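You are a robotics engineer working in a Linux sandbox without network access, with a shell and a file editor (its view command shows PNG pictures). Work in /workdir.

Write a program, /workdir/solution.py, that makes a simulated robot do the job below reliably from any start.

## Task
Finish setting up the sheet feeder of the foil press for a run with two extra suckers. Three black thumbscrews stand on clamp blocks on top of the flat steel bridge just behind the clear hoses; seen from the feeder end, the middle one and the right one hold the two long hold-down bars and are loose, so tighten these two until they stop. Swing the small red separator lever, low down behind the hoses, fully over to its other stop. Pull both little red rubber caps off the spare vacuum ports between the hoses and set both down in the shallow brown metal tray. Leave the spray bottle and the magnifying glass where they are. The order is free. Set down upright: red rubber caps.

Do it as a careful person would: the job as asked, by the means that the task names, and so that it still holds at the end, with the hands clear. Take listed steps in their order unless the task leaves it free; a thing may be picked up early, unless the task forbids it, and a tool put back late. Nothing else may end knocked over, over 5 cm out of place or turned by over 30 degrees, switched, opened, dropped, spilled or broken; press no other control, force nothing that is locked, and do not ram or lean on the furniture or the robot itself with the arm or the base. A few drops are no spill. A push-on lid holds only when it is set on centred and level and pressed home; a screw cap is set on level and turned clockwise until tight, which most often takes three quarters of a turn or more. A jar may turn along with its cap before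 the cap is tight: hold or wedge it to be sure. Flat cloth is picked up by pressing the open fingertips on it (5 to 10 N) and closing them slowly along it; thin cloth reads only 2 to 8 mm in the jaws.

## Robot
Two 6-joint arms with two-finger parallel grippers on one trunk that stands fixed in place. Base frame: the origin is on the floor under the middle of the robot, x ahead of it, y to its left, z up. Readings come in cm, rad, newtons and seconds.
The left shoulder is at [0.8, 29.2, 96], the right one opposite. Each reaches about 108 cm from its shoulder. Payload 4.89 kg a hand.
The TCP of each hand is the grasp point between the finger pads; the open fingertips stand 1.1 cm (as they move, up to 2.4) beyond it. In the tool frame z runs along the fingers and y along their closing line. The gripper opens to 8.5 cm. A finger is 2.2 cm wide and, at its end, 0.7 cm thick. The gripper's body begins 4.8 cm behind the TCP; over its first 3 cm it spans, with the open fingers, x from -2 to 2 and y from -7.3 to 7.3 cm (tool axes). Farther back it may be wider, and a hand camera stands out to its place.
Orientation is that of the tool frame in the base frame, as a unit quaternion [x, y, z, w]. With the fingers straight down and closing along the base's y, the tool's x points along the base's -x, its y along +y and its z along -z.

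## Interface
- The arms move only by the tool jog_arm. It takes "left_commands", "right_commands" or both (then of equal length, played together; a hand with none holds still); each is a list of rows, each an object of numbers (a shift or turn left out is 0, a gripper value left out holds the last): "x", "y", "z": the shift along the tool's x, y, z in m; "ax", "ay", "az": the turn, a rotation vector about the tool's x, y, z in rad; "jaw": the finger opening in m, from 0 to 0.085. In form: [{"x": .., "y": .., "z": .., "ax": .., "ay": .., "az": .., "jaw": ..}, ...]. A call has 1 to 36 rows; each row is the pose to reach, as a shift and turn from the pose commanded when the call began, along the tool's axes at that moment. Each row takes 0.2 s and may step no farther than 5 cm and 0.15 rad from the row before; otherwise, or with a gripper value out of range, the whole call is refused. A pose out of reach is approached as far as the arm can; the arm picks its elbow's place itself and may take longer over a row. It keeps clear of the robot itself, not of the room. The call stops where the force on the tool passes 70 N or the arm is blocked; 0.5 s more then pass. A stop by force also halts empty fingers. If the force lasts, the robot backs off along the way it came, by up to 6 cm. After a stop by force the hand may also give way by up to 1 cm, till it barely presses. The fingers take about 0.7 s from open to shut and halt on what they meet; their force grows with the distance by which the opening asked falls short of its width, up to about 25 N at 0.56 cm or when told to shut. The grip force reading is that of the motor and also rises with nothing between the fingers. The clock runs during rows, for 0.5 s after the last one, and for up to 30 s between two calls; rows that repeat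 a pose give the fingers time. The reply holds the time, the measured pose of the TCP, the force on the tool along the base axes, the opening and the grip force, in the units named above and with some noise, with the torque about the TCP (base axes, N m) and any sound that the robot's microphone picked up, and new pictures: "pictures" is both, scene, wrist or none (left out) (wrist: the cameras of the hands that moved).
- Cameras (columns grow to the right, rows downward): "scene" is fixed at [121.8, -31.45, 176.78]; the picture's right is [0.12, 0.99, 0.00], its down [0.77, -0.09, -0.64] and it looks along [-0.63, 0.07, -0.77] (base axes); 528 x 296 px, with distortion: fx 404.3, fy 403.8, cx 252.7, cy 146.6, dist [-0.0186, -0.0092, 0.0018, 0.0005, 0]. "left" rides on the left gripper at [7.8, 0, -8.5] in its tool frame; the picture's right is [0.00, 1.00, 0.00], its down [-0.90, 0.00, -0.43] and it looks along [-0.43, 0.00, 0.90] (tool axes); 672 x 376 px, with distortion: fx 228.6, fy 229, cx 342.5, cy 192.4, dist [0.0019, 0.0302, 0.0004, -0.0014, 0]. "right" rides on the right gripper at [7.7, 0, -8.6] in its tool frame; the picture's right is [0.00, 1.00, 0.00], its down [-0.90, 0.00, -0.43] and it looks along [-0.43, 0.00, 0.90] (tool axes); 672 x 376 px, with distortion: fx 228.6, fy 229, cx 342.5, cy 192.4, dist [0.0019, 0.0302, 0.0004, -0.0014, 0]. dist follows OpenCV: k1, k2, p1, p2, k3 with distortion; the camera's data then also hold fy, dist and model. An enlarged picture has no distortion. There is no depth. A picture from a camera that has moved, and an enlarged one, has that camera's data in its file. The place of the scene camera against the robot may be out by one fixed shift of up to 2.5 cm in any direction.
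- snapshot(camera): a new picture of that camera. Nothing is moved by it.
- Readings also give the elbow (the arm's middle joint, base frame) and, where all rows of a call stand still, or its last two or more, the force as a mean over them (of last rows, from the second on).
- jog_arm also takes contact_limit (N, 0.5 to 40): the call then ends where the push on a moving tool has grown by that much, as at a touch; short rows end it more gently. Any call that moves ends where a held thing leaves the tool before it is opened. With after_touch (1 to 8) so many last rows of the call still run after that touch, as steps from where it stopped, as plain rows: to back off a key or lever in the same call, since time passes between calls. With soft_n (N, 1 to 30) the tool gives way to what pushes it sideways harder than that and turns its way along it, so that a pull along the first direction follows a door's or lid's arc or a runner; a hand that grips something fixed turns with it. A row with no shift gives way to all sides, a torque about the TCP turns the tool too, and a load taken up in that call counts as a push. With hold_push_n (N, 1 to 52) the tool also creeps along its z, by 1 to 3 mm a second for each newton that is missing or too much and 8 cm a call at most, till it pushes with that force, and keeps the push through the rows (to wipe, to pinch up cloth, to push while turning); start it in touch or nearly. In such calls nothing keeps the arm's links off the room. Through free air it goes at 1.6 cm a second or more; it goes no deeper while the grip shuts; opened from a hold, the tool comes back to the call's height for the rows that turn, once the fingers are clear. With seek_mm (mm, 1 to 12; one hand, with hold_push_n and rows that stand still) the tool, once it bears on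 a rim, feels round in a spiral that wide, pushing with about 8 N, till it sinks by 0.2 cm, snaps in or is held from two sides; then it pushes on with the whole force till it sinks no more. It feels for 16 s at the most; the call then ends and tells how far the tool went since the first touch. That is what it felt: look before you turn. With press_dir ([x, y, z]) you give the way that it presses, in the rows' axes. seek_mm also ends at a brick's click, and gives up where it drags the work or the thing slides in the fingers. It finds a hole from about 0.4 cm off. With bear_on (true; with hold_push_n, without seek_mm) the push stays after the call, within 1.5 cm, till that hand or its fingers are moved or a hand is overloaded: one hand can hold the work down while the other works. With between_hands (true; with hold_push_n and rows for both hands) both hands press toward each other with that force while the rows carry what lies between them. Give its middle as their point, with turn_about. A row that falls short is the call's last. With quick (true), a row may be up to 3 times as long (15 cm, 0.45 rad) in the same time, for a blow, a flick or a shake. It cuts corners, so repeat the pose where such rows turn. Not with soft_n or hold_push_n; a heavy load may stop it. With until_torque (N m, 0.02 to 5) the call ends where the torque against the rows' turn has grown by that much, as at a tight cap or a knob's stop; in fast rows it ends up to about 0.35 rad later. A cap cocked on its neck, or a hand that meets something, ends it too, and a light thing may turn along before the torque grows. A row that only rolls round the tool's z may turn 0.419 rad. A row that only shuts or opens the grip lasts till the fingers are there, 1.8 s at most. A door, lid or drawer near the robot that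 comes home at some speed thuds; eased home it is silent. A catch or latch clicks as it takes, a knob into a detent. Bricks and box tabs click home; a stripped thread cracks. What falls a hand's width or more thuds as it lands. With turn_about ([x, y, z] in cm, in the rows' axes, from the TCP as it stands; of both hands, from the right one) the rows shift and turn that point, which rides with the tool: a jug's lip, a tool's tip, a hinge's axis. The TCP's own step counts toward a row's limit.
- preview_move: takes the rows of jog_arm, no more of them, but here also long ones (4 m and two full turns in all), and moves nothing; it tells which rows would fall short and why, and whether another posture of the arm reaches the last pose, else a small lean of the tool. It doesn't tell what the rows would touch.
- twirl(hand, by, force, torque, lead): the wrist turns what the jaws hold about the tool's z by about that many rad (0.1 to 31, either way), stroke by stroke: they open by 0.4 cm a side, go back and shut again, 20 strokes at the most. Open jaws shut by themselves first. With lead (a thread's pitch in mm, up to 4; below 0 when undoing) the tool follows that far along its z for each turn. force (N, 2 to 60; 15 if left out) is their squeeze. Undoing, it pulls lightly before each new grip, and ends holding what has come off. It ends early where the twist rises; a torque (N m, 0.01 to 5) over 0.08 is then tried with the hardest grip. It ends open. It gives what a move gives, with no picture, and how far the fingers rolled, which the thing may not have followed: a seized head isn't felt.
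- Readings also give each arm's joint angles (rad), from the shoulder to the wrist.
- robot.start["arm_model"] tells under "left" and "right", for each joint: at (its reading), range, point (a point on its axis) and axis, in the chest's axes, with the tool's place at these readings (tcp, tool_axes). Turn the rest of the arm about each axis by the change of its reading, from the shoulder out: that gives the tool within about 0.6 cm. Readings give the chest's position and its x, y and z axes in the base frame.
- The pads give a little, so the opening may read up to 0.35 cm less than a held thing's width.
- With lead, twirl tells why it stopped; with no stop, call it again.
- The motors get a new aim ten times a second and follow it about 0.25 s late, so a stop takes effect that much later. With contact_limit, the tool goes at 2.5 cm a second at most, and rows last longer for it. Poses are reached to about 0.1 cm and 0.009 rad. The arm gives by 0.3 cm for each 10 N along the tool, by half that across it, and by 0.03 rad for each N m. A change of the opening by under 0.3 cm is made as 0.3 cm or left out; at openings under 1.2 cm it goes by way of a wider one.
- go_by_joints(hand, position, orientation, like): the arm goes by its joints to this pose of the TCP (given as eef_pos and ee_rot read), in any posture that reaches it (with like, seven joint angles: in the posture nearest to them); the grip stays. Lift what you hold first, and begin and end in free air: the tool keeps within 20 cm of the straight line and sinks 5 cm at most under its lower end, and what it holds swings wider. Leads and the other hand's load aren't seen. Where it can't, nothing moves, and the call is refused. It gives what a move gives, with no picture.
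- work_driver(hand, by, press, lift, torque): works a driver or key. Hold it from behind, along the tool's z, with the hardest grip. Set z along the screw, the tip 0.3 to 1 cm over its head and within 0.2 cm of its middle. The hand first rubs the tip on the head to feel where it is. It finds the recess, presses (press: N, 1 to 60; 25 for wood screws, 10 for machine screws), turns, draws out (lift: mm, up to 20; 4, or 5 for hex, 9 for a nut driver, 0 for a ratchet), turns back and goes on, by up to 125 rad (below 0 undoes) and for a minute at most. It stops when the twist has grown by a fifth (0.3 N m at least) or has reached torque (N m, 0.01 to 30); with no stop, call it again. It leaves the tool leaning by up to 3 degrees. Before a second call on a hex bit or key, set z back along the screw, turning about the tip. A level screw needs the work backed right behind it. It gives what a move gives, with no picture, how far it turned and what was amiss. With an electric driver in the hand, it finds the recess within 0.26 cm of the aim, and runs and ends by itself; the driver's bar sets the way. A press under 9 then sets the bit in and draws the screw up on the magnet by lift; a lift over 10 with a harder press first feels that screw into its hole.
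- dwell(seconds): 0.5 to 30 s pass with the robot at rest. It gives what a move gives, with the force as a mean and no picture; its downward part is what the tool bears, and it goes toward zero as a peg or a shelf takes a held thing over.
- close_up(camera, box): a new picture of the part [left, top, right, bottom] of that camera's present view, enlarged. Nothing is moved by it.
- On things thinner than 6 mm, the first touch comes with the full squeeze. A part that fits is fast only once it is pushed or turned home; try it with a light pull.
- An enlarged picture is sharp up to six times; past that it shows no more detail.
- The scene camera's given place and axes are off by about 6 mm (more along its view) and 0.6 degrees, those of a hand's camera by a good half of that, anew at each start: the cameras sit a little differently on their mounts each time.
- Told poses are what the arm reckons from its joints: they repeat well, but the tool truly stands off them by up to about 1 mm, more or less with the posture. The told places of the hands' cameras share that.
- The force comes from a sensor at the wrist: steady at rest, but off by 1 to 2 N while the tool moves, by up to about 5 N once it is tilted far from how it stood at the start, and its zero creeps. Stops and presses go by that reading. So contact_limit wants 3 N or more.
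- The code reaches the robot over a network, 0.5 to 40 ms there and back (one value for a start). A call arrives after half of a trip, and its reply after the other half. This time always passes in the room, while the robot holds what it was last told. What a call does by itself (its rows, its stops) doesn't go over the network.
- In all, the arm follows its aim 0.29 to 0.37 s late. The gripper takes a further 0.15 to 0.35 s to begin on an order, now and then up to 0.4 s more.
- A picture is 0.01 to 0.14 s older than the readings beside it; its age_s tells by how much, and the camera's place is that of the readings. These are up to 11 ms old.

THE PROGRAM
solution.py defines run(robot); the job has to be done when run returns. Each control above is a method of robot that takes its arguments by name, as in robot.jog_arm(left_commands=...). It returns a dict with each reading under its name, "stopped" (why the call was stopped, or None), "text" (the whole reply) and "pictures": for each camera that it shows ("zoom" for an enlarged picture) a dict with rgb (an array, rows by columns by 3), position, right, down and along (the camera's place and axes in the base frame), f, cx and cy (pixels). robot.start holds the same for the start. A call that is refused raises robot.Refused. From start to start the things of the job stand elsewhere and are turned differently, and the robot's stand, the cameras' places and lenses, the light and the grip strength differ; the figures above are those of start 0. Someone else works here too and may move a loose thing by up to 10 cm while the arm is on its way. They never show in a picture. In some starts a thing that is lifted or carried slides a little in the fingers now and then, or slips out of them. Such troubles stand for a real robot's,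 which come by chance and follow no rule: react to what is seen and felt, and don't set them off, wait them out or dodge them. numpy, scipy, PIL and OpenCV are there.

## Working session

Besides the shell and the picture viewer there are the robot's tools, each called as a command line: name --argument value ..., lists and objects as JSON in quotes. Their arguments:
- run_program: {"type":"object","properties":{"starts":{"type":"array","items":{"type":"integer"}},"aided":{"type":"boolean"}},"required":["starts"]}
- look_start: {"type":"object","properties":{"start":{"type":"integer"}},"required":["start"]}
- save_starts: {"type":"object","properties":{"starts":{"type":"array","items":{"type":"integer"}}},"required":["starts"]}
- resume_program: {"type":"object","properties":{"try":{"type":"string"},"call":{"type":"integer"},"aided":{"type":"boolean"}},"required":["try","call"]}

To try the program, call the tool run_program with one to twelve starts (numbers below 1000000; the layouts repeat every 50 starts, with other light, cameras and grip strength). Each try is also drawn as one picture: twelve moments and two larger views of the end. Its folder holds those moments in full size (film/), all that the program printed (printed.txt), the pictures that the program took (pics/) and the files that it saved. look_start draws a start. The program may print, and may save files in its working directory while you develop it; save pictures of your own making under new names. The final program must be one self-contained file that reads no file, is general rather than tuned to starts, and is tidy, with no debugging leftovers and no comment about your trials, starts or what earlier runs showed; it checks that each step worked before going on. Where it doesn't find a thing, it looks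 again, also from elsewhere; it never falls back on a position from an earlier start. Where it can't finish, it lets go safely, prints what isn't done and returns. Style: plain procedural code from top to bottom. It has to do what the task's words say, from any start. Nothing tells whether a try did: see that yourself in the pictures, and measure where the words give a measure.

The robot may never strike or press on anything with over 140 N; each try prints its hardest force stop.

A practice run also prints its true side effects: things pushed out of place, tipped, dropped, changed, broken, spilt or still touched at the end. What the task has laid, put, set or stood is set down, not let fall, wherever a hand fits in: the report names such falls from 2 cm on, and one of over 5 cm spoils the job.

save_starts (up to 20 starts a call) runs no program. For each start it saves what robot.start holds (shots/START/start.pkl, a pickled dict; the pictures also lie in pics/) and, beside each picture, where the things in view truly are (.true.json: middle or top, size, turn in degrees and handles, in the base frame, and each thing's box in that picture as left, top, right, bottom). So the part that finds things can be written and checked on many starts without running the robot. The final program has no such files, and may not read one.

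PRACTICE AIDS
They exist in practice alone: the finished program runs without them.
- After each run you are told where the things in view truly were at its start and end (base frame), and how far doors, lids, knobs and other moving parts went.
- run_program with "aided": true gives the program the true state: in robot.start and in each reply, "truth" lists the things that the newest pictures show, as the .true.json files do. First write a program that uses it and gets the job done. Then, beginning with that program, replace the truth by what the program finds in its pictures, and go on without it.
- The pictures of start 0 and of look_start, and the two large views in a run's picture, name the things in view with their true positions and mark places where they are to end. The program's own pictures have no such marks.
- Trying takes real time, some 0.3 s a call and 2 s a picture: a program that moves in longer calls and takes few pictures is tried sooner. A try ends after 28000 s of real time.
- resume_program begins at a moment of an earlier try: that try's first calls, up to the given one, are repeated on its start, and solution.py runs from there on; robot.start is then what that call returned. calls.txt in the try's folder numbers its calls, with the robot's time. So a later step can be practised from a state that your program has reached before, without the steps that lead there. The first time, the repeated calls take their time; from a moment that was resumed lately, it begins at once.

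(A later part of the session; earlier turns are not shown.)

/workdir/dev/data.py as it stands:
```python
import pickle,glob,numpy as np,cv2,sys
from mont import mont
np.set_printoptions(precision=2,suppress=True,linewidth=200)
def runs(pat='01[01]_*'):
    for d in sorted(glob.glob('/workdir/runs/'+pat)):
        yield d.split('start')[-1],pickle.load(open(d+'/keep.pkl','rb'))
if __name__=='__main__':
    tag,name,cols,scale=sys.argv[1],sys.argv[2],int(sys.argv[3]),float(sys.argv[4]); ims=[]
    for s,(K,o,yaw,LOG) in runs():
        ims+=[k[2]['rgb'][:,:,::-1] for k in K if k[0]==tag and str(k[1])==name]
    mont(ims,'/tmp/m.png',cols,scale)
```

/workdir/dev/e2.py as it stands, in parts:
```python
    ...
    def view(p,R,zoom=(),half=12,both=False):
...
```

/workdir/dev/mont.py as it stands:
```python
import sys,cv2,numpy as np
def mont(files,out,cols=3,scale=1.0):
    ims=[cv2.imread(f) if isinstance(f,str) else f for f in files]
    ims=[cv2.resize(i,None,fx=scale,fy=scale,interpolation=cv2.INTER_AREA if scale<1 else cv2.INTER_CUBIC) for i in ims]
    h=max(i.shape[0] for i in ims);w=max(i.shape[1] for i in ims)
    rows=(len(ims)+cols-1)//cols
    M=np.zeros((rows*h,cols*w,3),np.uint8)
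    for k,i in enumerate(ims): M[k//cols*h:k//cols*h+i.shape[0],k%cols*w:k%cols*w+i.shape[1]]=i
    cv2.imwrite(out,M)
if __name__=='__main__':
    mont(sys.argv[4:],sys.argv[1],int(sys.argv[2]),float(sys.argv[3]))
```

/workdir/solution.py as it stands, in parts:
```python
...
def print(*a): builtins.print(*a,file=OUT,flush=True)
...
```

```bash
cd /workdir/dev; cat > sol.py <<'EOF'
"""Finish setting up the sheet feeder of the foil press, with the left hand and its camera.

Once the press is found, places are given in the press frame: origin on the floor under the right
thumbscrew, x away from the feeder end, y to the left, z up. Lengths are in cm, angles in degrees.
"""
import cv2
import numpy as np
from scipy import ndimage
from scipy.optimize import least_squares
from scipy.spatial.transform import Rotation

# How the press is built. Where it stands, and each part's exact place, is measured in the pictures.
LAYOUT = {
    'middle thumbscrew': (0.0, 10.5, 97.1),
    'right thumbscrew': (0.0, 0.0, 97.15),
    'lever': (-8.6, -0.7, 91.1),
    'right cap': (-15.6, 4.75, 98.2),
    'left cap': (-15.6, 11.9, 98.2),
}
# Level patches by which the press is recognised: x range, y range, height, shade, weight.
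PATCHES = [
    ((-30.2, -19.0), (-8.8, 19.9), 87.0, 'cream', 3),
    ((-37.0, -32.5), (-14.0, 26.0), 87.0, 'dark', 1),
    ((-32.0, -21.0), (-14.0, -10.3), 87.0, 'dark', 1),
    ((-32.0, -21.0), (22.0, 26.0), 87.0, 'dark', 1),
    ((-36.0, -22.0), (25.5, 28.8), 98.8, 'dark', 1),
    ((-36.0, -3.0), (30.3, 35.0), 98.8, 'light', 1),
    ((-20.0, -6.0), (-24.0, -18.0), 99.0, 'light', 1),
]
PILE_TOP = 87.0
PORT_TILT = -21.0
LEVER_SWING = 40.0
CAP_HEIGHT = 1.45
TRAY_SIZE = (13.0, 11.3)
TRAY_FLOOR = 99.4

SAFE_HEIGHT = 138.0
PAD_CORNER = np.array([1.1, 0.0, 2.4])
UP = np.array([0.0, 0.0, 1.0])

job = {}


# ---------------------------------------------------------------- geometry

def turn(axis, degrees):
    return Rotation.from_euler(axis, degrees, degrees=True).as_matrix()


def facing(heading, pitch=0.0):
    """Tool axes with the fingers down, then swung forward by pitch toward the heading."""
    return turn('z', heading) @ turn('y', -pitch) @ np.diag([-1.0, 1.0, -1.0])


def to_base(point):
    return job['origin'] + np.asarray(point, float) @ job['axes'].T


def to_press(point):
    return (np.asarray(point, float) - job['origin']) @ job['axes']


def bearing_of(point):
    way = np.asarray(point, float) - to_press(job['shoulder'])
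    return np.degrees(np.arctan2(way[1], way[0]))


def spare_reach(position, axes):
    """How much farther the left arm could stretch with its tool at this pose."""
    wrist = position - 24.2 * axes[:, 2] - to_press(job['shoulder'])
    bearing = np.arctan2(wrist[1], wrist[0]) + np.arcsin(min(1.0, 13.4 / np.hypot(*wrist[:2])))
    across = np.array([-np.sin(bearing), np.cos(bearing), 0.0])
    link = np.cross(across, axes[:, 2])
    link *= np.sign(link[:2] @ wrist[:2]) / np.linalg.norm(link)
    return 81.7 - np.linalg.norm(wrist - 10.0 * link + 13.4 * across)


def leaned(point, axes, offset=(0.0, 0.0, 0.0)):
    """The pose that puts the tool's offset on the point, leaned outward as far as the reach demands."""
    outward = turn('z', bearing_of(point))
    for lean in np.arange(0.0, 70.0, 0.5):
        tool = outward @ turn('y', -lean) @ outward.T @ axes
        position = np.asarray(point, float) - tool @ offset
        if spare_reach(position, tool) > 0.6:
            break
    return position, tool


# ---------------------------------------------------------------- moving

def base_pose(hand):
    reply = job['reply']
    return np.array(reply[hand + '_eef_pos'], float), Rotation.from_quat(reply[hand + '_ee_rot']).as_matrix()


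def tool_pose(hand='left'):
    position, axes = base_pose(hand)
    return to_press(position), job['axes'].T @ axes


def move(poses, step=4.0, swing=0.13, jaw=None, hand='left', **options):
    """Go through the poses in rows of at most step cm and swing rad. False if the arm was stopped."""
    path = [job['aim'].get(hand) or base_pose(hand)]
    for position, axes in poses:
        start, start_axes = path[-1]
        shift = to_base(position) - start
        twist = Rotation.from_matrix(start_axes.T @ job['axes'] @ axes).as_rotvec()
        count = int(max(np.linalg.norm(shift) / step, np.linalg.norm(twist) / swing)) + 1
        for share in np.arange(1, count + 1) / count:
            path.append((start + share * shift, start_axes @ Rotation.from_rotvec(share * twist).as_matrix()))
    for first in range(0, len(path) - 1, 36):
        (start, start_axes), *part = path[first:first + 37]
        rows = []
        for position, axes in part:
            shift = (position - start) @ start_axes / 100
            twist = Rotation.from_matrix(start_axes.T @ axes).as_rotvec()
            rows.append(dict(zip(('x', 'y', 'z', 'ax', 'ay', 'az'), [*shift.tolist(), *twist.tolist()])))
            if jaw is not None:
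                rows[-1]['jaw'] = jaw / 100
        job['reply'] = job['robot'].jog_arm(**{hand + '_commands': rows}, **options)
        arrived = not job['reply']['stopped'] and 'out of reach' not in job['reply']['text']
        job['aim'][hand] = part[-1] if arrived else None
        if job['reply']['stopped']:
            return False
    return True


def travel(poses, **options):
    """A move through free air, where nothing should stop the arm."""
    if not move(poses, **options):
        raise RuntimeError(f"the arm was stopped on its way ({job['reply']['stopped']})")


def grip(width):
    job['reply'] = job['robot'].jog_arm(left_commands=[{'jaw': width / 100}] * 2)
    return job['reply']['left_grip_width']


def rise(height, hand='left'):
    position, axes = tool_pose(hand)
    travel([(np.append(position[:2], max(position[2], height)), axes)], hand=hand)


# ---------------------------------------------------------------- seeing

def look():
    """Let the hand settle and take a picture with its camera."""
    job['reply'] = job['robot'].jog_arm(left_commands=[{}], pictures='wrist')
    job['aim']['left'] = None
    return job['reply']['pictures']['left']


def lens(picture):
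    """Place and axes (right, down, along) of a picture's camera, with the mount's error taken out."""
    axes = np.column_stack([picture['right'], picture['down'], picture['along']])
    place = picture['position'] + axes @ job['mount'][:3]
    return to_press(place), job['axes'].T @ axes @ Rotation.from_rotvec(job['mount'][3:]).as_matrix()


def project(picture, points):
    place, axes = lens(picture)
    x, y, z = np.moveaxis((np.asarray(points, float) - place) @ axes, -1, 0)
    x, y = x / np.maximum(z, 0.01), y / np.maximum(z, 0.01)
    k1, k2, p1, p2, k3 = picture.get('dist', np.zeros(5))
    r = x * x + y * y
    gain = 1 + r * (k1 + r * (k2 + r * k3))
    u = picture['cx'] + picture['f'] * (x * gain + 2 * p1 * x * y + p2 * (r + 2 * x * x))
    v = picture['cy'] + picture.get('fy', picture['f']) * (y * gain + p1 * (r + 2 * y * y) + 2 * p2 * x * y)
    return np.stack([u, v], -1)


def rays(picture, pixels):
    inner = np.array([[picture['f'], 0, picture['cx']], [0, picture.get('fy', picture['f']), picture['cy']], [0, 0, 1]])
    bend = np.asarray(picture.get('dist', np.zeros(5)), float)
    flat = cv2.undistortPoints(np.asarray(pixels, float).reshape(-1, 1, 2), inner, bend).reshape(-1, 2)
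    ways = np.column_stack([flat, np.ones(len(flat))]) @ lens(picture)[1].T
    return ways / np.linalg.norm(ways, axis=1, keepdims=True)


def pixels_per_cm(picture, point):
    place, axes = lens(picture)
    return picture['f'] / max((point - place) @ axes[:, 2], 0.01)


def sample(image, picture, points):
    pixels = project(picture, points).clip(-9, 9999).astype(np.float32)
    return cv2.remap(image, pixels, None, cv2.INTER_LINEAR, borderMode=cv2.BORDER_REPLICATE)


def enlarge(picture, point, radius):
    """A close-up of what lies within the radius of the point, or None if that is out of view."""
    centre = project(picture, point)
    size = picture['rgb'].shape[1::-1]
    if (centre < 10).any() or (centre + 10 > size).any():
        return None
    half = max(radius * pixels_per_cm(picture, point), 32)
    box = [int(edge) for edge in (*np.maximum(centre - half, 0), *np.minimum(centre + half, size))]
    return job['robot'].close_up(camera='left', box=box)['pictures']['zoom']


def slopes(image, blur):
    image = cv2.GaussianBlur(image, (0, 0), blur)
    return np.dstack([cv2.Sobel(image, cv2.CV_32F, 1, 0), cv2.Sobel(image, cv2.CV_32F, 0, 1)]) * np.float32(blur / 3.2)


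def redness(picture):
    rgb = picture['rgb'].astype(np.float32)
    return np.clip(((rgb[..., 0] - rgb[..., 1:].max(2)) / (rgb[..., 0] + 12) - 0.15) / 0.2, 0, 1)


def darkness(picture):
    return -np.log(picture['rgb'].astype(np.float32).mean(2) + 8)


def lathe(profile):
    around = np.linspace(0, 2 * np.pi, 36, endpoint=False)
    return np.array([(radius * np.cos(a), radius * np.sin(a), height) for radius, height in profile for a in around])


def knob_shape():
    return [lathe([(1.08, -0.27), (1.08, 0.15)])]


def cap_shape(axes):
    return [lathe([(0.5, -0.72), (0.5, 0.3), (0.44, 0.52), (0.3, 0.66), (0.1, 0.72)]) @ axes.T]


def lever_shape(swing):
    blade = np.array([(x, y, z) for x in (-0.13, 0.13) for y in (-0.46, 0.46) for z in (0.0, 4.6)])
    return [blade @ turn('y', swing).T, lathe([(0.26, -0.6), (0.26, 2.17)]) @ turn('x', 90).T]


def match_outline(picture, shade, point, shapes, reach):
    """Slide the outline of each shape (a list of convex bodies) over the edges of the shade, up to reach cm
    from the point. Gives for each shape how well it fits, from 0 to 1, and the pixel of its origin."""
    scale = pixels_per_cm(picture, point)
    blur = max(0.06 * scale, 1.0)
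    edges = slopes(shade, blur)
    edges /= np.linalg.norm(edges, axis=2, keepdims=True) + 0.25
    span = int(reach * scale) + 1
    too_far = np.hypot(*(np.indices((2 * span + 1,) * 2) - span)) > span
    fits = []
    for shape in shapes:
        outlines = [project(picture, point + body) for body in shape]
        low = np.floor(np.vstack(outlines).min(0) - 3 * blur)
        width, height = np.ceil(np.vstack(outlines).max(0) + 3 * blur - low).astype(int)
        mask = np.zeros((height, width), np.uint8)
        for outline in outlines:
            cv2.fillConvexPoly(mask, cv2.convexHull(np.int32((outline - low) * 16)), 255, cv2.LINE_8, 4)
        normals = slopes(mask / np.float32(255), blur / 2)
        window = cv2.warpAffine(edges, np.column_stack([np.eye(2), span - low]), (width + 2 * span, height + 2 * span))
        scores = cv2.matchTemplate(window, normals, cv2.TM_CCORR) / np.linalg.norm(normals, axis=2).sum()
        scores[too_far] = 0
        _, score, _, corner = cv2.minMaxLoc(scores)
        fits.append((score, project(picture, point) + corner - span))
    return fits


# ---------------------------------------------------------------- finding the press, its parts and the tray

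def shade_maps(picture):
    rgb = cv2.GaussianBlur(picture['rgb'].astype(np.float32), (0, 0), 1.0) + 4
    grey = rgb.mean(2)
    light = np.tanh(2 * np.log(grey / (0.45 * np.percentile(grey, 90))))
    yellow = (rgb[..., :2].mean(2) - rgb[..., 2]) / grey
    cream = np.minimum(light, np.clip((yellow - np.median(yellow)) / 0.04 - 1, -1, 1))
    v, u = np.indices(grey.shape)
    x, y = (u - picture['cx']) / picture['f'], (v - picture['cy']) / picture['f']
    past_fingers = (y < 0.12) | ((abs(x) < 0.27) & (y < 0.55))
    past_fingers[[0, -1]] = past_fingers[:, [0, -1]] = False
    return {'cream': cream * past_fingers, 'light': light * past_fingers, 'dark': -light * past_fingers}


def agreement(picture, maps, stands):
    """How well the picture shows the patches of the press for each stand (x, y, yaw), from -1 to 1."""
    cos, sin = np.cos(np.radians(stands[:, 2:])), np.sin(np.radians(stands[:, 2:]))
    total = 0
    for *ranges, height, shade, weight in PATCHES:
        x, y = (a.ravel() for a in np.meshgrid(*(np.linspace(a, b, int((b - a) / 2.5) + 2) for a, b in ranges)))
        points = np.dstack(np.broadcast_arrays(stands[:, :1] + cos * x - sin * y, stands[:, 1:2] + sin * x + cos * y, height))
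        total = total + weight * sample(maps[shade], picture, points).mean(1)
    return total / sum(patch[-1] for patch in PATCHES)


def match_press(picture):
    """Look for the pile of cream card and the press around it. If it is there, move the frame onto it."""
    maps = shade_maps(picture)
    v, u = np.nonzero(maps['cream'] > 0.5)
    if len(u) < 50:
        return False
    place, ways = lens(picture)[0], rays(picture, np.column_stack([u, v]))
    ways = ways[ways[:, 2] < -0.3]
    if not len(ways):
        return False
    spots = np.unique(np.round((place + ways * (PILE_TOP - place[2]) / ways[:, 2:])[:, :2] / 3), axis=0) * 3
    spots = spots[::len(spots) // 500 + 1]
    pile = np.mean(PATCHES[0][:2], axis=1)
    stands = np.vstack([np.column_stack([spots - turn('z', yaw)[:2, :2] @ pile, np.full(len(spots), yaw)])
                        for yaw in range(-180, 180, 6)])
    grid = np.indices((7, 7, 7)).reshape(3, -1).T - 3
    for step in (1.0, 0.5, 0.25, 0.12):
        scores = agreement(picture, maps, stands)
        best = stands[np.argmax(scores)]
        stands = best + grid * [step, step, 2 * step]
    if scores.max() < 0.63:
        return False
    job['origin'], job['axes'] = to_base([*best[:2], 0.0]), job['axes'] @ turn('z', best[2])
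    return True


def adjust():
    """Fit the stand of the press, the camera's mount and the place of each part to all sightings so far."""
    origin, axes = job['origin'], job['axes']

    def errors(values):
        job['origin'], job['axes'], job['mount'] = origin + values[:3], axes @ turn('z', values[3]), values[4:10]
        job['parts'] = {name: LAYOUT[name] + offset for name, offset in zip(LAYOUT, values[10:].reshape(-1, 3))}
        misses = [(project(picture, job['parts'][name]) - pixel) / scale for name, picture, pixel, scale in job['sightings']]
        return np.append(np.ravel(misses) / 0.05, values / spread)

    spread = np.array([5.0, 5.0, 0.5, 5.0] + [0.4] * 3 + [0.007] * 3 + [0.1] * 3 * len(LAYOUT))
    errors(least_squares(errors, np.zeros(len(spread)), loss='soft_l1', f_scale=1.5, x_scale=spread, max_nfev=40).x)


def sight(name, picture, reach):
    """Find a part of the press in a close-up and keep the sighting. For the lever, also note its swing."""
    point = job['parts'][name]
    zoom = enlarge(picture, point + 2.5 * UP, 4.0) if name == 'lever' else enlarge(picture, point, 3.0)
    if zoom is None:
        return False
    swings = np.arange(-4.0, LEVER_SWING + 7.0, 2.0)
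    if name == 'lever':
        shade, shapes, least = redness(zoom), [lever_shape(swing) for swing in swings], 0.45
    elif name.endswith('cap'):
        shade, shapes, least = redness(zoom), [cap_shape(turn('y', PORT_TILT))], 0.45
    else:
        shade, shapes, least = darkness(zoom), [knob_shape()], 0.32
    scores, pixels = zip(*match_outline(zoom, shade, point, shapes, reach))
    best = np.argmax(scores)
    if scores[best] < least:
        return False
    if name == 'lever':
        job['swing'] = swings[best]
    job['sightings'].append((name, zoom, pixels[best], pixels_per_cm(zoom, point)))
    return True


def sight_from(name, poses, **options):
    """Look at a part from one pose after another until it is seen, and refine the fit with that."""
    for pose in poses:
        travel([pose], **options)
        if sight(name, look(), 1.0):
            adjust()
            return True
    return False


def measure_parts():
    """Sight the parts from four sides, which also tells how the camera sits on the hand."""
    behind = ['lever', 'right thumbscrew', 'middle thumbscrew']
    views = [
        ([((-25, 8, 111), facing(0, 40))], ['right cap', 'left cap']),
        ([((-22, 6, 118), facing(0, 10)), ((-12, 5, 118), facing(0))], ['right cap'] + behind),
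        ([((-10, 0, 118), facing(90))], behind),
        ([((-5, 7, 117), facing(135))], behind),
    ]
    for way, names in views:
        travel([leaned(*pose) for pose in way])
        picture = look()
        reach = 1.3 if len(job['sightings']) >= 2 else 2.8
        if sum(sight(name, picture, reach) for name in names):
            adjust()
    return len(job['sightings']) >= 7


def find_press():
    for place, heading in (((45, 30), 0), ((38, 55), 45), ((55, 5), 0), ((20, 60), 90), ((58, 45), 20), ((55, -10), -30)):
        job.update(origin=np.zeros(3), axes=np.eye(3), mount=np.zeros(6), sightings=[],
                   parts={name: np.array(point) for name, point in LAYOUT.items()})
        travel([leaned((*place, SAFE_HEIGHT), facing(heading))], jaw=8.5)
        if match_press(look()):
            travel([leaned((-24, 4, 128), facing(0))])
            if match_press(look()) and measure_parts():
                return True
            travel([leaned((-24, 4, 128), facing(0))])
    return False


def match_tray(picture):
    """Look for a smooth brown rectangle with a rim on the right housing, and note its middle and axes."""
    cell = 0.2
    steps = np.arange(-24, 24, cell)
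    grid = np.dstack(np.meshgrid(steps, steps, [0.0], indexing='ij'))
    rgb = cv2.GaussianBlur(picture['rgb'].astype(np.float32), (0, 0), 0.8) + 8
    half_x, half_y = (int(round(side / 2 / cell)) for side in TRAY_SIZE)
    inside = (2 * half_y - 14, 2 * half_x - 14)
    found = []
    for yaw in range(-88, 92, 4):
        points = grid @ turn('z', yaw).T + (-26.0, -22.0, TRAY_FLOOR + 0.8)
        flat = sample(rgb, picture, points)
        edges = np.abs(slopes(np.log(flat.mean(2)), 1.0))
        edges /= np.linalg.norm(edges, axis=2, keepdims=True) + 0.15
        across = edges[..., 1] - edges[..., 0]
        ends = ndimage.maximum_filter1d(cv2.blur(across, (2 * half_y - 5, 1)), 3, 0)
        sides = ndimage.maximum_filter1d(cv2.blur(-across, (1, 2 * half_x - 5)), 3, 1)
        rims = np.array([np.roll(ends, half_x, 0), np.roll(ends, -half_x, 0), np.roll(sides, half_y, 1), np.roll(sides, -half_y, 1)])
        brown = np.clip((flat[..., 0] - flat[..., 2]) / flat.mean(2) / 0.05, -1, 1)
        scores = (rims.mean(0) + rims.min(0)) / 2 + cv2.blur(0.2 * brown - edges.sum(2), inside)
        _, score, _, (column, row) = cv2.minMaxLoc(scores[half_x:-half_x, half_y:-half_y])
        found.append((score, yaw, points[row + half_x, column + half_y]))
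    score, yaw, middle = max(found, key=lambda entry: entry[0])
    if score < 0.5:
        return False
    job['tray'], job['tray axes'] = np.append(middle[:2], TRAY_FLOOR), turn('z', yaw)
    return True


def find_tray():
    """Look down on the right housing from one place after another. Gives the picture that shows the tray."""
    for place, heading in (((-30, -15, 114), -75), ((-28, -16, 122), -90), ((-23, -13, 120), -50), ((-33, -10, 124), -60)):
        travel([leaned(place, facing(heading, 20))])
        picture = look()
        if match_tray(picture):
            return picture
    return None


# ---------------------------------------------------------------- the thumbscrews

def knob_hold(head, turned, pitch, lift=0.0):
    """The pose with the fingertips on a thumbscrew's head, turned clockwise about it. The camera is on top."""
    axes = facing(bearing_of(head) - 5 - turned, pitch) @ turn('z', 180)
    return head - 1.6 * axes[:, 2] + lift * UP, axes


def knob_stroke(head, pitch):
    """Turn the gripped head clockwise by one stroke. Gives how far it went if it met its stop, else None."""
    if move([knob_hold(head, turned, pitch) for turned in range(5, 36, 5)], swing=0.03, until_torque=0.2):
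        return None
    begun, now = knob_hold(head, 0, pitch)[1][:, 1], tool_pose()[1][:, 1]
    turned = np.degrees(np.arctan2(np.cross(now, begun)[2], now @ begun))
    move([knob_hold(head, turned + 7, pitch)] * 2, swing=0.04)
    return turned


def tighten(name):
    """Turn a thumbscrew stroke by stroke until it stops, and a fresh grip gets it no farther."""
    for _ in range(3):
        head = job['parts'][name]
        pitch = next((pitch for pitch in range(46)
                      if min(spare_reach(*knob_hold(head, turned, pitch, 2.0)) for turned in (0, 35)) > 0.5), 45)
        hovers = [leaned(*knob_hold(head, turned, pitch, lift)) for turned, lift in ((10, 5), (0, 8), (25, 7))]
        if not sight_from(name, hovers, jaw=3.4, step=2.0):
            continue
        head = job['parts'][name]
        travel([knob_hold(head, 0, pitch, 3.0)], step=1.0)
        stops = 0
        if move([knob_hold(head, 0, pitch)], step=0.5, contact_limit=8):
            for _ in range(30):
                if not 1.8 < grip(0.0) < 2.6:
                    break
                turned = knob_stroke(head, pitch)
                grip(3.4)
                travel([knob_hold(head, 0, pitch)])
                stops = 0 if turned is None else stops + 1
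                if stops >= 2 and turned < 22:
                    break
        grip(3.4)
        travel([knob_hold(head, 0, pitch, 2.0), hovers[0]], step=2.0)
        if stops >= 2:
            return True
    return False


# ---------------------------------------------------------------- the lever

def lever_hold(swing, lift=0.0, back=0.0):
    """The pose with the end of the lever's blade between the fingertips, leaning away from hoses and bridge."""
    share = swing / LEVER_SWING
    axes = turn('y', 14 - 17 * share) @ turn('x', -10 - 4 * share) @ facing(90)
    tip = job['parts']['lever'] + turn('y', swing) @ (-0.15, 0.0, 3.8) + (-back, 0.0, lift)
    return leaned(tip, axes, (0.0, 1.0, 2.4))


def swing_lever():
    """Push the lever over with the inside of a finger until it stops, and see that it stays there."""
    gate = leaned((-1, -1, 103), facing(95))
    travel([gate], step=2.0, jaw=2.0)
    done = False
    for force in (4, 6, 8, None):
        if not sight_from('lever', [lever_hold(25, 4.0), lever_hold(35, 5.0), lever_hold(15, 5.0)], step=1.0):
            continue
        done = job['swing'] >= LEVER_SWING - 3 and force != 4
        if done or force is None:
            break
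        begin = np.clip(job['swing'], 0, LEVER_SWING - 5)
        if move([lever_hold(begin, 1.8, 0.5), lever_hold(begin, 0.0, 0.5)], step=0.5, contact_limit=8):
            move([lever_hold(swing) for swing in np.arange(begin, LEVER_SWING + 11, 5)], step=0.15, contact_limit=force)
        position, axes = tool_pose()
        travel([(position + (-0.5, 0.0, 0.2), axes), (position + (-0.5, 0.0, 2.5), axes)], step=1.0)
    travel([gate, leaned((1, -1, 108), facing(100)), leaned((-1, 0, 116), facing(100)), leaned((-10, 0, 118), facing(90))], step=2.0)
    return done


# ---------------------------------------------------------------- the caps

def cap_hold(centre, axes):
    """The pose that pinches a cap aslant with the corners of the pads, which end just short of its open end."""
    tool = axes @ facing(0, 42)
    return centre + axes @ (0.0, 0.0, -0.57) - tool @ PAD_CORNER, tool


def holds_cap():
    return 0.6 < job['reply']['left_grip_width'] < 1.4


def pull_cap(name):
    """Pinch a cap from the feeder end, draw it off along its port and bring it out from between the hoses."""
    axes = turn('y', PORT_TILT) @ turn('z', 20 if name == 'left cap' else 0)
    back = -(axes @ facing(0, 60))[:, 2]
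    travel([leaned((-27, 4, 114), facing(0, 35))], jaw=1.8)
    for _ in range(3):
        position, tool = cap_hold(job['parts'][name], axes)
        travel([(position + 7 * back + lift * UP, tool) for lift in (6, 2)], step=2.5, jaw=1.8)
        if not sight_from(name, [(position + away * back + lift * UP, tool) for away, lift in ((4, 0), (6, 2), (8, 4))], step=2.5):
            break
        position, tool = cap_hold(job['parts'][name], axes)
        travel([(position + 3.5 * back, tool)], step=2.5)
        if move([(position, tool)], step=0.4, contact_limit=12) and 0.6 < grip(0.0) < 1.4:
            position = position + 1.6 * axes[:, 2]
            move([(position, tool)], step=0.2)
            move([(position + 6 * back * (1, 1, 0), tool)], step=1.0)
            if holds_cap():
                return True
        else:
            grip(1.8)
        travel([(position + 6 * back, tool)], step=1.0)
    return False


def set_cap_down(side):
    """Carry the held cap low to its side of the tray, stand it on the floor by touch and let go."""
    def spot():
        return job['tray'] + job['tray axes'] @ (2.0 * side, 0.0, CAP_HEIGHT / 2)

    def hold(lift):
        heading = next((heading for heading in range(-90, -30, 3)
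                        if spare_reach(*cap_hold(spot() + 4 * UP, turn('z', heading))) > 0.6), -30)
        return cap_hold(spot() + lift * UP, turn('z', heading))

    move([cap_hold(np.array([-26.0, 0.0, 101.5]), turn('z', -35)), leaned(spot() + 3 * UP, facing(-90, 15), (0.5, 0.0, 2.0))], step=2.5)
    if holds_cap() and not match_tray(look()):
        rise(112)
        find_tray()
    if holds_cap():
        move([hold(2.5), hold(1.0)], step=1.5)
    if not holds_cap():
        return None
    move([hold(-0.8)], step=0.1, contact_limit=3)
    grip(2.2)
    position, axes = tool_pose()
    travel([(position + 3 * UP, axes)], step=1.0)
    return spot()


def stands_at(spot):
    zoom = enlarge(look(), spot, 3.0)
    return zoom is not None and match_outline(zoom, redness(zoom), spot, [cap_shape(np.eye(3))], 1.0)[0][0] > 0.5


def move_cap(name, side):
    if not find_tray() or not pull_cap(name):
        return False
    spot = set_cap_down(side)
    done = spot is not None and stands_at(spot)
    rise(110)
    return done


# ---------------------------------------------------------------- the job

def let_go():
    """Open the fingers a little, back out along them and go up clear of the press."""
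    position, axes = tool_pose()
    if position[2] < 108:
        grip(min(job['reply']['left_grip_width'] + 1.0, 8.5))
        position = position - 5 * axes[:, 2]
        move([(position, axes)], step=1.0)
    move([leaned(np.append(position[:2], max(position[2], 126)), axes)], step=2.5)


def run(robot):
    job.update(robot=robot, reply=robot.start, aim={}, origin=np.zeros(3), axes=np.eye(3),
               shoulder=np.add(robot.start['arm_model']['left']['point'][0], robot.start['chest position']))
    done = dict.fromkeys(LAYOUT, False)
    try:
        rise(SAFE_HEIGHT, 'right')
        rise(SAFE_HEIGHT, 'left')
        travel([((32, -42, SAFE_HEIGHT), facing(0))], hand='right')
        if not find_press():
            raise RuntimeError('the feeder of the press was not found')
        travel([leaned((1, 9, 112), facing(135))], jaw=3.4)
        for name in ('middle thumbscrew', 'right thumbscrew'):
            done[name] = tighten(name)
        done['lever'] = swing_lever()
        travel([leaned((-22, 0, 118), facing(20))])
        for name, side in (('right cap', 1), ('left cap', -1)):
            done[name] = move_cap(name, side)
    except (RuntimeError, robot.Refused) as trouble:
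        print('Stopped early:', trouble)
    let_go()
    missing = [name for name in done if not done[name]]
    print('Not done: ' + ', '.join(missing) if missing else 'All done.')
EOF
cat > hook.py <<'EOF'


# ======== development hook
import pickle, time, traceback, inspect
np.set_printoptions(suppress=True, precision=2, linewidth=200)
_OUT = open('log.txt', 'w'); _KEEP = []; _LOG = []
def _p(*a): print(*a, file=_OUT, flush=True)
def _who():
    return '/'.join(f.function for f in inspect.stack(0)[2:6] if f.function in globals() and f.function not in ('move', 'travel', 'run') and f.function[0] != '_')[:34]
class _Robot:
    def __init__(s, r): s.r = r; s.start = r.start; s.Refused = r.Refused
    def __getattr__(s, k): return getattr(s.r, k)
    def jog_arm(s, **k):
        r = s.r.jog_arm(**k); hand = 'left' if 'left_commands' in k else 'right'; F = job['axes']
        extra = [l[:90] for l in r['text'].split('\n') if not l.startswith(('time_s', 'left_', 'right_', 'chest', 'left joints', 'right joints', 'pictures', 'truth'))]
        _LOG.append((_who(), hand, r[hand + '_eef_pos'], r[hand + '_ee_rot'], k[hand + '_commands'], r['left_grip_width']))
        if k.get('pictures'):
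            _KEEP.append((_who(), r['pictures']['left'], job['origin'], job['axes'], job.get('mount'), r.get('truth')))
            for t in r.get('truth') or []:
                if ('port cap' in t['name'] or 'parts tray' in t['name']) and 'centre' in t and 'tray' in job: _p('      *', t['name'], np.round(to_press(t['centre']), 1), {q: t[q] for q in ('tilt', 'yaw') if q in t})
        else: _p(f"{_who():20s} t{r['time_s']}", to_press(r[hand + '_eef_pos']), 'F', np.round(F.T @ r[hand + '_force'], 1), 'T', F.T @ r[hand + '_torque'], 'w', r[hand + '_grip_width'], r[hand + '_finger_force'], *extra)
        return r
    def close_up(s, **k):
        r = s.r.close_up(**k); _KEEP.append(('zoom ' + _who(), r['pictures']['zoom'], job['origin'], job['axes'], job.get('mount'), None)); return r
def _wrap(name, tell):
    f = globals()[name]
    def g(*a, **k):
        t = time.process_time(); out = f(*a, **k); _p('  >', name, tell(a, out), f'{time.process_time() - t:.1f}s'); return out
    globals()[name] = g
def _best(a, out):
    i = int(np.argmax([o[0] for o in out])); return f'{_who()} at {a[2]} #{i} {out[i][0]:.2f} off {(out[i][1] - project(a[0], a[2])) / pixels_per_cm(a[0], a[2])}'
_wrap('match_outline', _best)
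_wrap('match_press', lambda a, o: (o, job['origin'], np.degrees(np.arctan2(job['axes'][1, 0], job['axes'][0, 0])).round(1).item()))
_wrap('adjust', lambda a, o: (job['origin'], np.degrees(np.arctan2(job['axes'][1, 0], job['axes'][0, 0])).round(2).item(), job['mount'][:3], np.degrees(job['mount'][3:])))
_wrap('match_tray', lambda a, o: (o, job.get('tray'), job.get('tray axes', np.eye(3))[1, 0].item()))
_wrap('knob_stroke', lambda a, o: o)
_run = run
def run(robot):
    try: _run(_Robot(robot))
    except Exception: traceback.print_exc(); traceback.print_exc(file=_OUT)
    finally: pickle.dump((_KEEP, _LOG, job['origin'], job['axes']), open('keep.pkl', 'wb'))
EOF
cat sol.py hook.py > ../solution.py; python -c "
import ast;ast.parse(open('/workdir/solution.py').read())"; python - <<'EOF'
import sys; sys.path.insert(0,'/workdir/dev')
import sol,time
from data import *
for s,(K,o,yaw,LOG) in runs('010_*'):
    sol.job.update(origin=np.zeros(3),axes=np.eye(3),mount=np.zeros(6)); t=time.time()
    print(sol.match_press(K[0][2]),sol.job['origin']-o,sol.match_press(K[2][2]),sol.job['origin']-o,time.time()-t)
    sol.job.update(origin=o,axes=sol.turn('z',yaw))
    print(sol.match_tray([k[2] for k in K if k[0]=='after left cap'][0]),sol.job['tray'],time.time()-t)
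    for k in K:
        if k[1]=='lever':
            sw=np.arange(-4,47,2.); f=sol.match_outline(k[2],sol.redness(k[2]),np.array(sol.LAYOUT['lever']),[sol.lever_shape(a) for a in sw],1.3); sc=np.array([a[0] for a in f]); print(k[0],sw[sc.argmax()],np.round(sc,2)[::2],round(time.time()-t,1))
EOF
```

```text
True [-2.25 -0.05  0.  ] True [-1.15 -0.11  0.  ] 1.9166734218597412
True [-30.8 -20.2  99.4] 2.8060622215270996
v2 0.0 [0.6  0.73 0.59 0.51 0.44 0.39 0.36 0.34 0.33 0.31 0.3  0.3  0.29] 3.6
v3 0.0 [0.52 0.73 0.54 0.45 0.41 0.38 0.36 0.34 0.33 0.32 0.3  0.3  0.29] 4.2
v4 0.0 [0.51 0.7  0.55 0.57 0.51 0.38 0.36 0.34 0.32 0.3  0.28 0.27 0.26] 5.0
lever near 0.0 [0.44 0.65 0.39 0.37 0.34 0.33 0.31 0.3  0.28 0.26 0.25 0.24 0.24] 5.7
lever done 42.0 [0.36 0.41 0.45 0.44 0.42 0.41 0.41 0.43 0.46 0.53 0.6  0.66 0.69] 6.5
v3b 42.0 [0.5  0.49 0.47 0.46 0.47 0.48 0.51 0.56 0.59 0.62 0.64 0.69 0.71] 7.1
True [1.25 0.04 0.  ] True [ 0.   -0.06  0.  ] 2.249011993408203
True [-30.4 -20.6  99.4] 3.213702917098999
v2 0.0 [0.58 0.74 0.61 0.53 0.45 0.4  0.37 0.35 0.33 0.32 0.31 0.3  0.29] 3.8
v3 0.0 [0.5  0.74 0.51 0.44 0.41 0.39 0.37 0.35 0.34 0.32 0.31 0.3  0.29] 4.6
v4 0.0 [0.59 0.72 0.62 0.57 0.59 0.63 0.45 0.41 0.38 0.36 0.34 0.32 0.3 ] 5.3
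lever near 0.0 [0.52 0.68 0.46 0.42 0.41 0.37 0.36 0.34 0.33 0.31 0.3  0.29 0.28] 6.0
lever done 40.0 [0.34 0.36 0.39 0.43 0.41 0.41 0.4  0.4  0.41 0.48 0.59 0.74 0.65] 6.7
v3b 40.0 [0.47 0.47 0.46 0.45 0.44 0.43 0.44 0.47 0.53 0.61 0.67 0.74 0.65] 7.4
```

run_program --starts '[100,321]'

```text
start 100: the program ran to its end; ended at 222 s after 131 calls; force stops 0; side effects: none; picture: runs/012_start100/film.png
truly, at the start (base frame, cm): near left bar thumbscrew middle [89.6, 1.0, 96.8], turned to 60.0 degrees (shut 0.0, open 120.0); red separator lever middle [81.0, -10.5, 92.6], turned to 0.0 degrees (shut 0.0, open 40.0); near right bar thumbscrew middle [89.6, -9.5, 96.9], turned to 60.0 degrees (shut 0.0, open 120.0); right red port cap middle [74.0, -4.8, 98.2], turned -91.0 degrees; shallow parts tray top [59.0, -31.0, 99.4], turned -90.0 degrees; left red port cap middle [74.0, 2.4, 98.2], turned -91.0 degrees; spray bottle middle [43.6, -45.5, 101.5], turned 5.0 degrees; magnifying glass middle [44.0, -62.0, 88.9], turned -85.0 degrees; spray bottle trigger middle [40.0, -45.8, 110.5], turned to -0.0 degrees (shut 0.0, open 20.0); shallow parts tray middle [59.0, -31.0, 99.7], turned -90.0 degrees; main vacuum hose middle [78.9, -24.5, 101.3]; right sucker hose middle [75.6, -12.9, 101.6]; ruler middle [68.0, -45.0, 88.1], turned -1.0 degrees
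truly, at the end (base frame, cm): near left bar thumbscrew middle [89.6, 1.0, 96.8], turned to -0.0 degrees (shut 0.0, open 120.0); red separator lever middle [81.9, -10.5, 92.2], turned to 40.0 degrees (shut 0.0, open 40.0); near right bar thumbscrew middle [89.6, -9.5, 96.9], turned to 0.0 degrees (shut 0.0, open 120.0); right red port cap middle [60.8, -30.0, 100.2], turned -178.0 degrees; shallow parts tray top [59.0, -31.0, 99.4], turned -90.0 degrees; left red port cap middle [56.7, -30.1, 100.2], turned 161.0 degrees; spray bottle middle [43.6, -45.5, 101.5], turned 5.0 degrees; magnifying glass middle [44.0, -62.0, 88.9], turned -85.0 degrees; shallow parts tray middle [59.0, -31.0, 99.7], turned -90.0 degrees; spray bottle trigger middle [40.0, -45.8, 110.5], turned to -0.0 degrees (shut 0.0, open 20.0); main vacuum hose middle [78.9, -24.5, 101.3]; right sucker hose middle [75.6, -12.9, 101.6]; air blast knob middle [80.0, -37.9, 94.2], turned to 0.0 degrees (shut -120.0, open 120.0); middle sucker hose middle [75.7, -2.3, 102.2]; ruler middle [68.0, -45.0, 88.1], turned -1.0 degrees; sheet gap knob middle [89.0, -26.2, 97.3], turned to 0.0 degrees (shut 0.0, open 180.0)
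truly, parts that move: near left bar thumbscrew turns from 0 (shut) to 120 (open) degrees: 60 at the start, -0 to 60.2 on the way, -0 at the end; red separator lever turns from 0 (shut) to 40 (open) degrees: 0 at the start, 0 to 40 on the way, 40 at the end; near right bar thumbscrew turns from 0 (shut) to 120 (open) degrees: 60 at the start, -0 to 60.9 on the way, 0 at the end; spray bottle trigger turns from 0 (shut) to 20 (open) degrees: -0 at the start, -0 to -0 on the way, -0 at the end; sucker carriage slides from 0 (shut) to 50 (open) mm: -0 at the start, -0 to -0 on the way, -0 at the end; sucker bar slides from 0 (shut) to 8 (open) mm: -0.2 at the start, -0.2 to -0.2 on the way, -0.2 at the end; middle strap thumbscrew turns from 0 (shut) to 120 (open) degrees: 0 at the start, 0 to 0 on the way, 0 at the end; right strap thumbscrew turns from 0 (shut) to 120 (open) degrees: 0 at the start, 0 to 0 on the way, 0 at the end
All done.

start 321: the program ran to its end; ended at 229 s after 131 calls; force stops 0; side effects: none; picture: runs/012_start321/film.png
truly, at the start (base frame, cm): near left bar thumbscrew middle [59.1, 74.7, 96.8], turned to 60.0 degrees (shut 0.0, open 120.0); red separator lever middle [61.2, 60.5, 92.6], turned to 0.0 degrees (shut 0.0, open 40.0); near right bar thumbscrew middle [66.6, 67.2, 96.9], turned to 60.0 degrees (shut 0.0, open 120.0); right red port cap middle [52.2, 59.6, 98.2], turned -46.0 degrees; shallow parts tray top [60.1, 30.4, 99.4], turned -45.0 degrees; left red port cap middle [47.1, 64.6, 98.2], turned -46.0 degrees; spray bottle middle [56.3, 13.0, 101.5], turned 76.0 degrees; magnifying glass middle [88.8, -17.4, 88.9], turned 15.0 degrees; spray bottle trigger middle [55.4, 9.4, 110.5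], turned to -0.0 degrees (shut 0.0, open 20.0); blue suction knob middle [39.1, 91.5, 107.2], turned to 0.0 degrees (shut -120.0, open 120.0); grey sensor cable middle [43.6, 78.7, 99.1]; left sucker hose middle [44.6, 69.5, 101.2]; shallow parts tray middle [60.1, 30.4, 99.7], turned -45.0 degrees; spare clamp thumbscrew middle [50.5, 83.3, 96.9], turned to 0.0 degrees (shut 0.0, open 120.0); spare bridge clamp middle [51.1, 83.2, 94.2], slid to 0.0 (shut 0.0, open 2.0); middle sucker hose middle [51.6, 62.5, 102.2]
truly, at the end (base frame, cm): near left bar thumbscrew middle [59.1, 74.7, 96.8], turned to -0.0 degrees (shut 0.0, open 120.0); red separator lever middle [61.8, 61.1, 92.2], turned to 40.0 degrees (shut 0.0, open 40.0); near right bar thumbscrew middle [66.6, 67.2, 96.9], turned to -0.0 degrees (shut 0.0, open 120.0); right red port cap middle [60.8, 32.6, 100.2], turned -135.0 degrees; shallow parts tray top [60.1, 30.4, 99.4], turned -45.0 degrees; left red port cap middle [57.9, 29.8, 100.2], turned -152.0 degrees; spray bottle middle [56.3, 13.0, 101.5], turned 76.0 degrees; magnifying glass middle [88.8, -17.4, 88.9], turned 15.0 degrees; spray bottle trigger middle [55.4, 9.4, 110.5], turned to -0.0 degrees (shut 0.0, open 20.0); shallow parts tray middle [60.1, 30.4, 99.7], turned -45.0 degrees; main vacuum hose middle [69.6, 49.1, 101.3]; right sucker hose middle [59.0, 54.9, 101.6]; air blast knob middle [79.8, 40.4, 94.2], turned to 0.0 degrees (shut -120.0, open 120.0); middle sucker hose middle [51.6, 62.5, 102.2]; ruler middle [76.4, 26.9, 88.1], turned 44.0 degrees; sheet gap knob middle [77.9, 55.0, 97.3], turned to 0.0 degrees (shut 0.0, open 180.0)
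truly, parts that move: near left bar thumbscrew turns from 0 (shut) to 120 (open) degrees: 60 at the start, -0 to 60 on the way, -0 at the end; red separator lever turns from 0 (shut) to 40 (open) degrees: 0 at the start, 0 to 40 on the way, 40 at the end; near right bar thumbscrew turns from 0 (shut) to 120 (open) degrees: 60 at the start, -0 to 60.2 on the way, -0 at the end; spray bottle trigger turns from 0 (shut) to 20 (open) degrees: -0 at the start, -0 to -0 on the way, -0 at the end; blue suction knob turns from -120 (shut) to 120 (open) degrees: 0 at the start, 0 to 0 on the way, 0 at the end; spare clamp thumbscrew turns from 0 (shut) to 120 (open) degrees: 0 at the start, 0 to 0 on the way, 0 at the end; spare bridge clamp slides from 0 (shut) to 20 (open) mm: 0 at the start, 0 to 0 on the way, 0 at the end; sucker carriage slides from 0 (shut) to 50 (open) mm: -0 at the start, -0 to -0 on the way, -0 at the end
All done.
```

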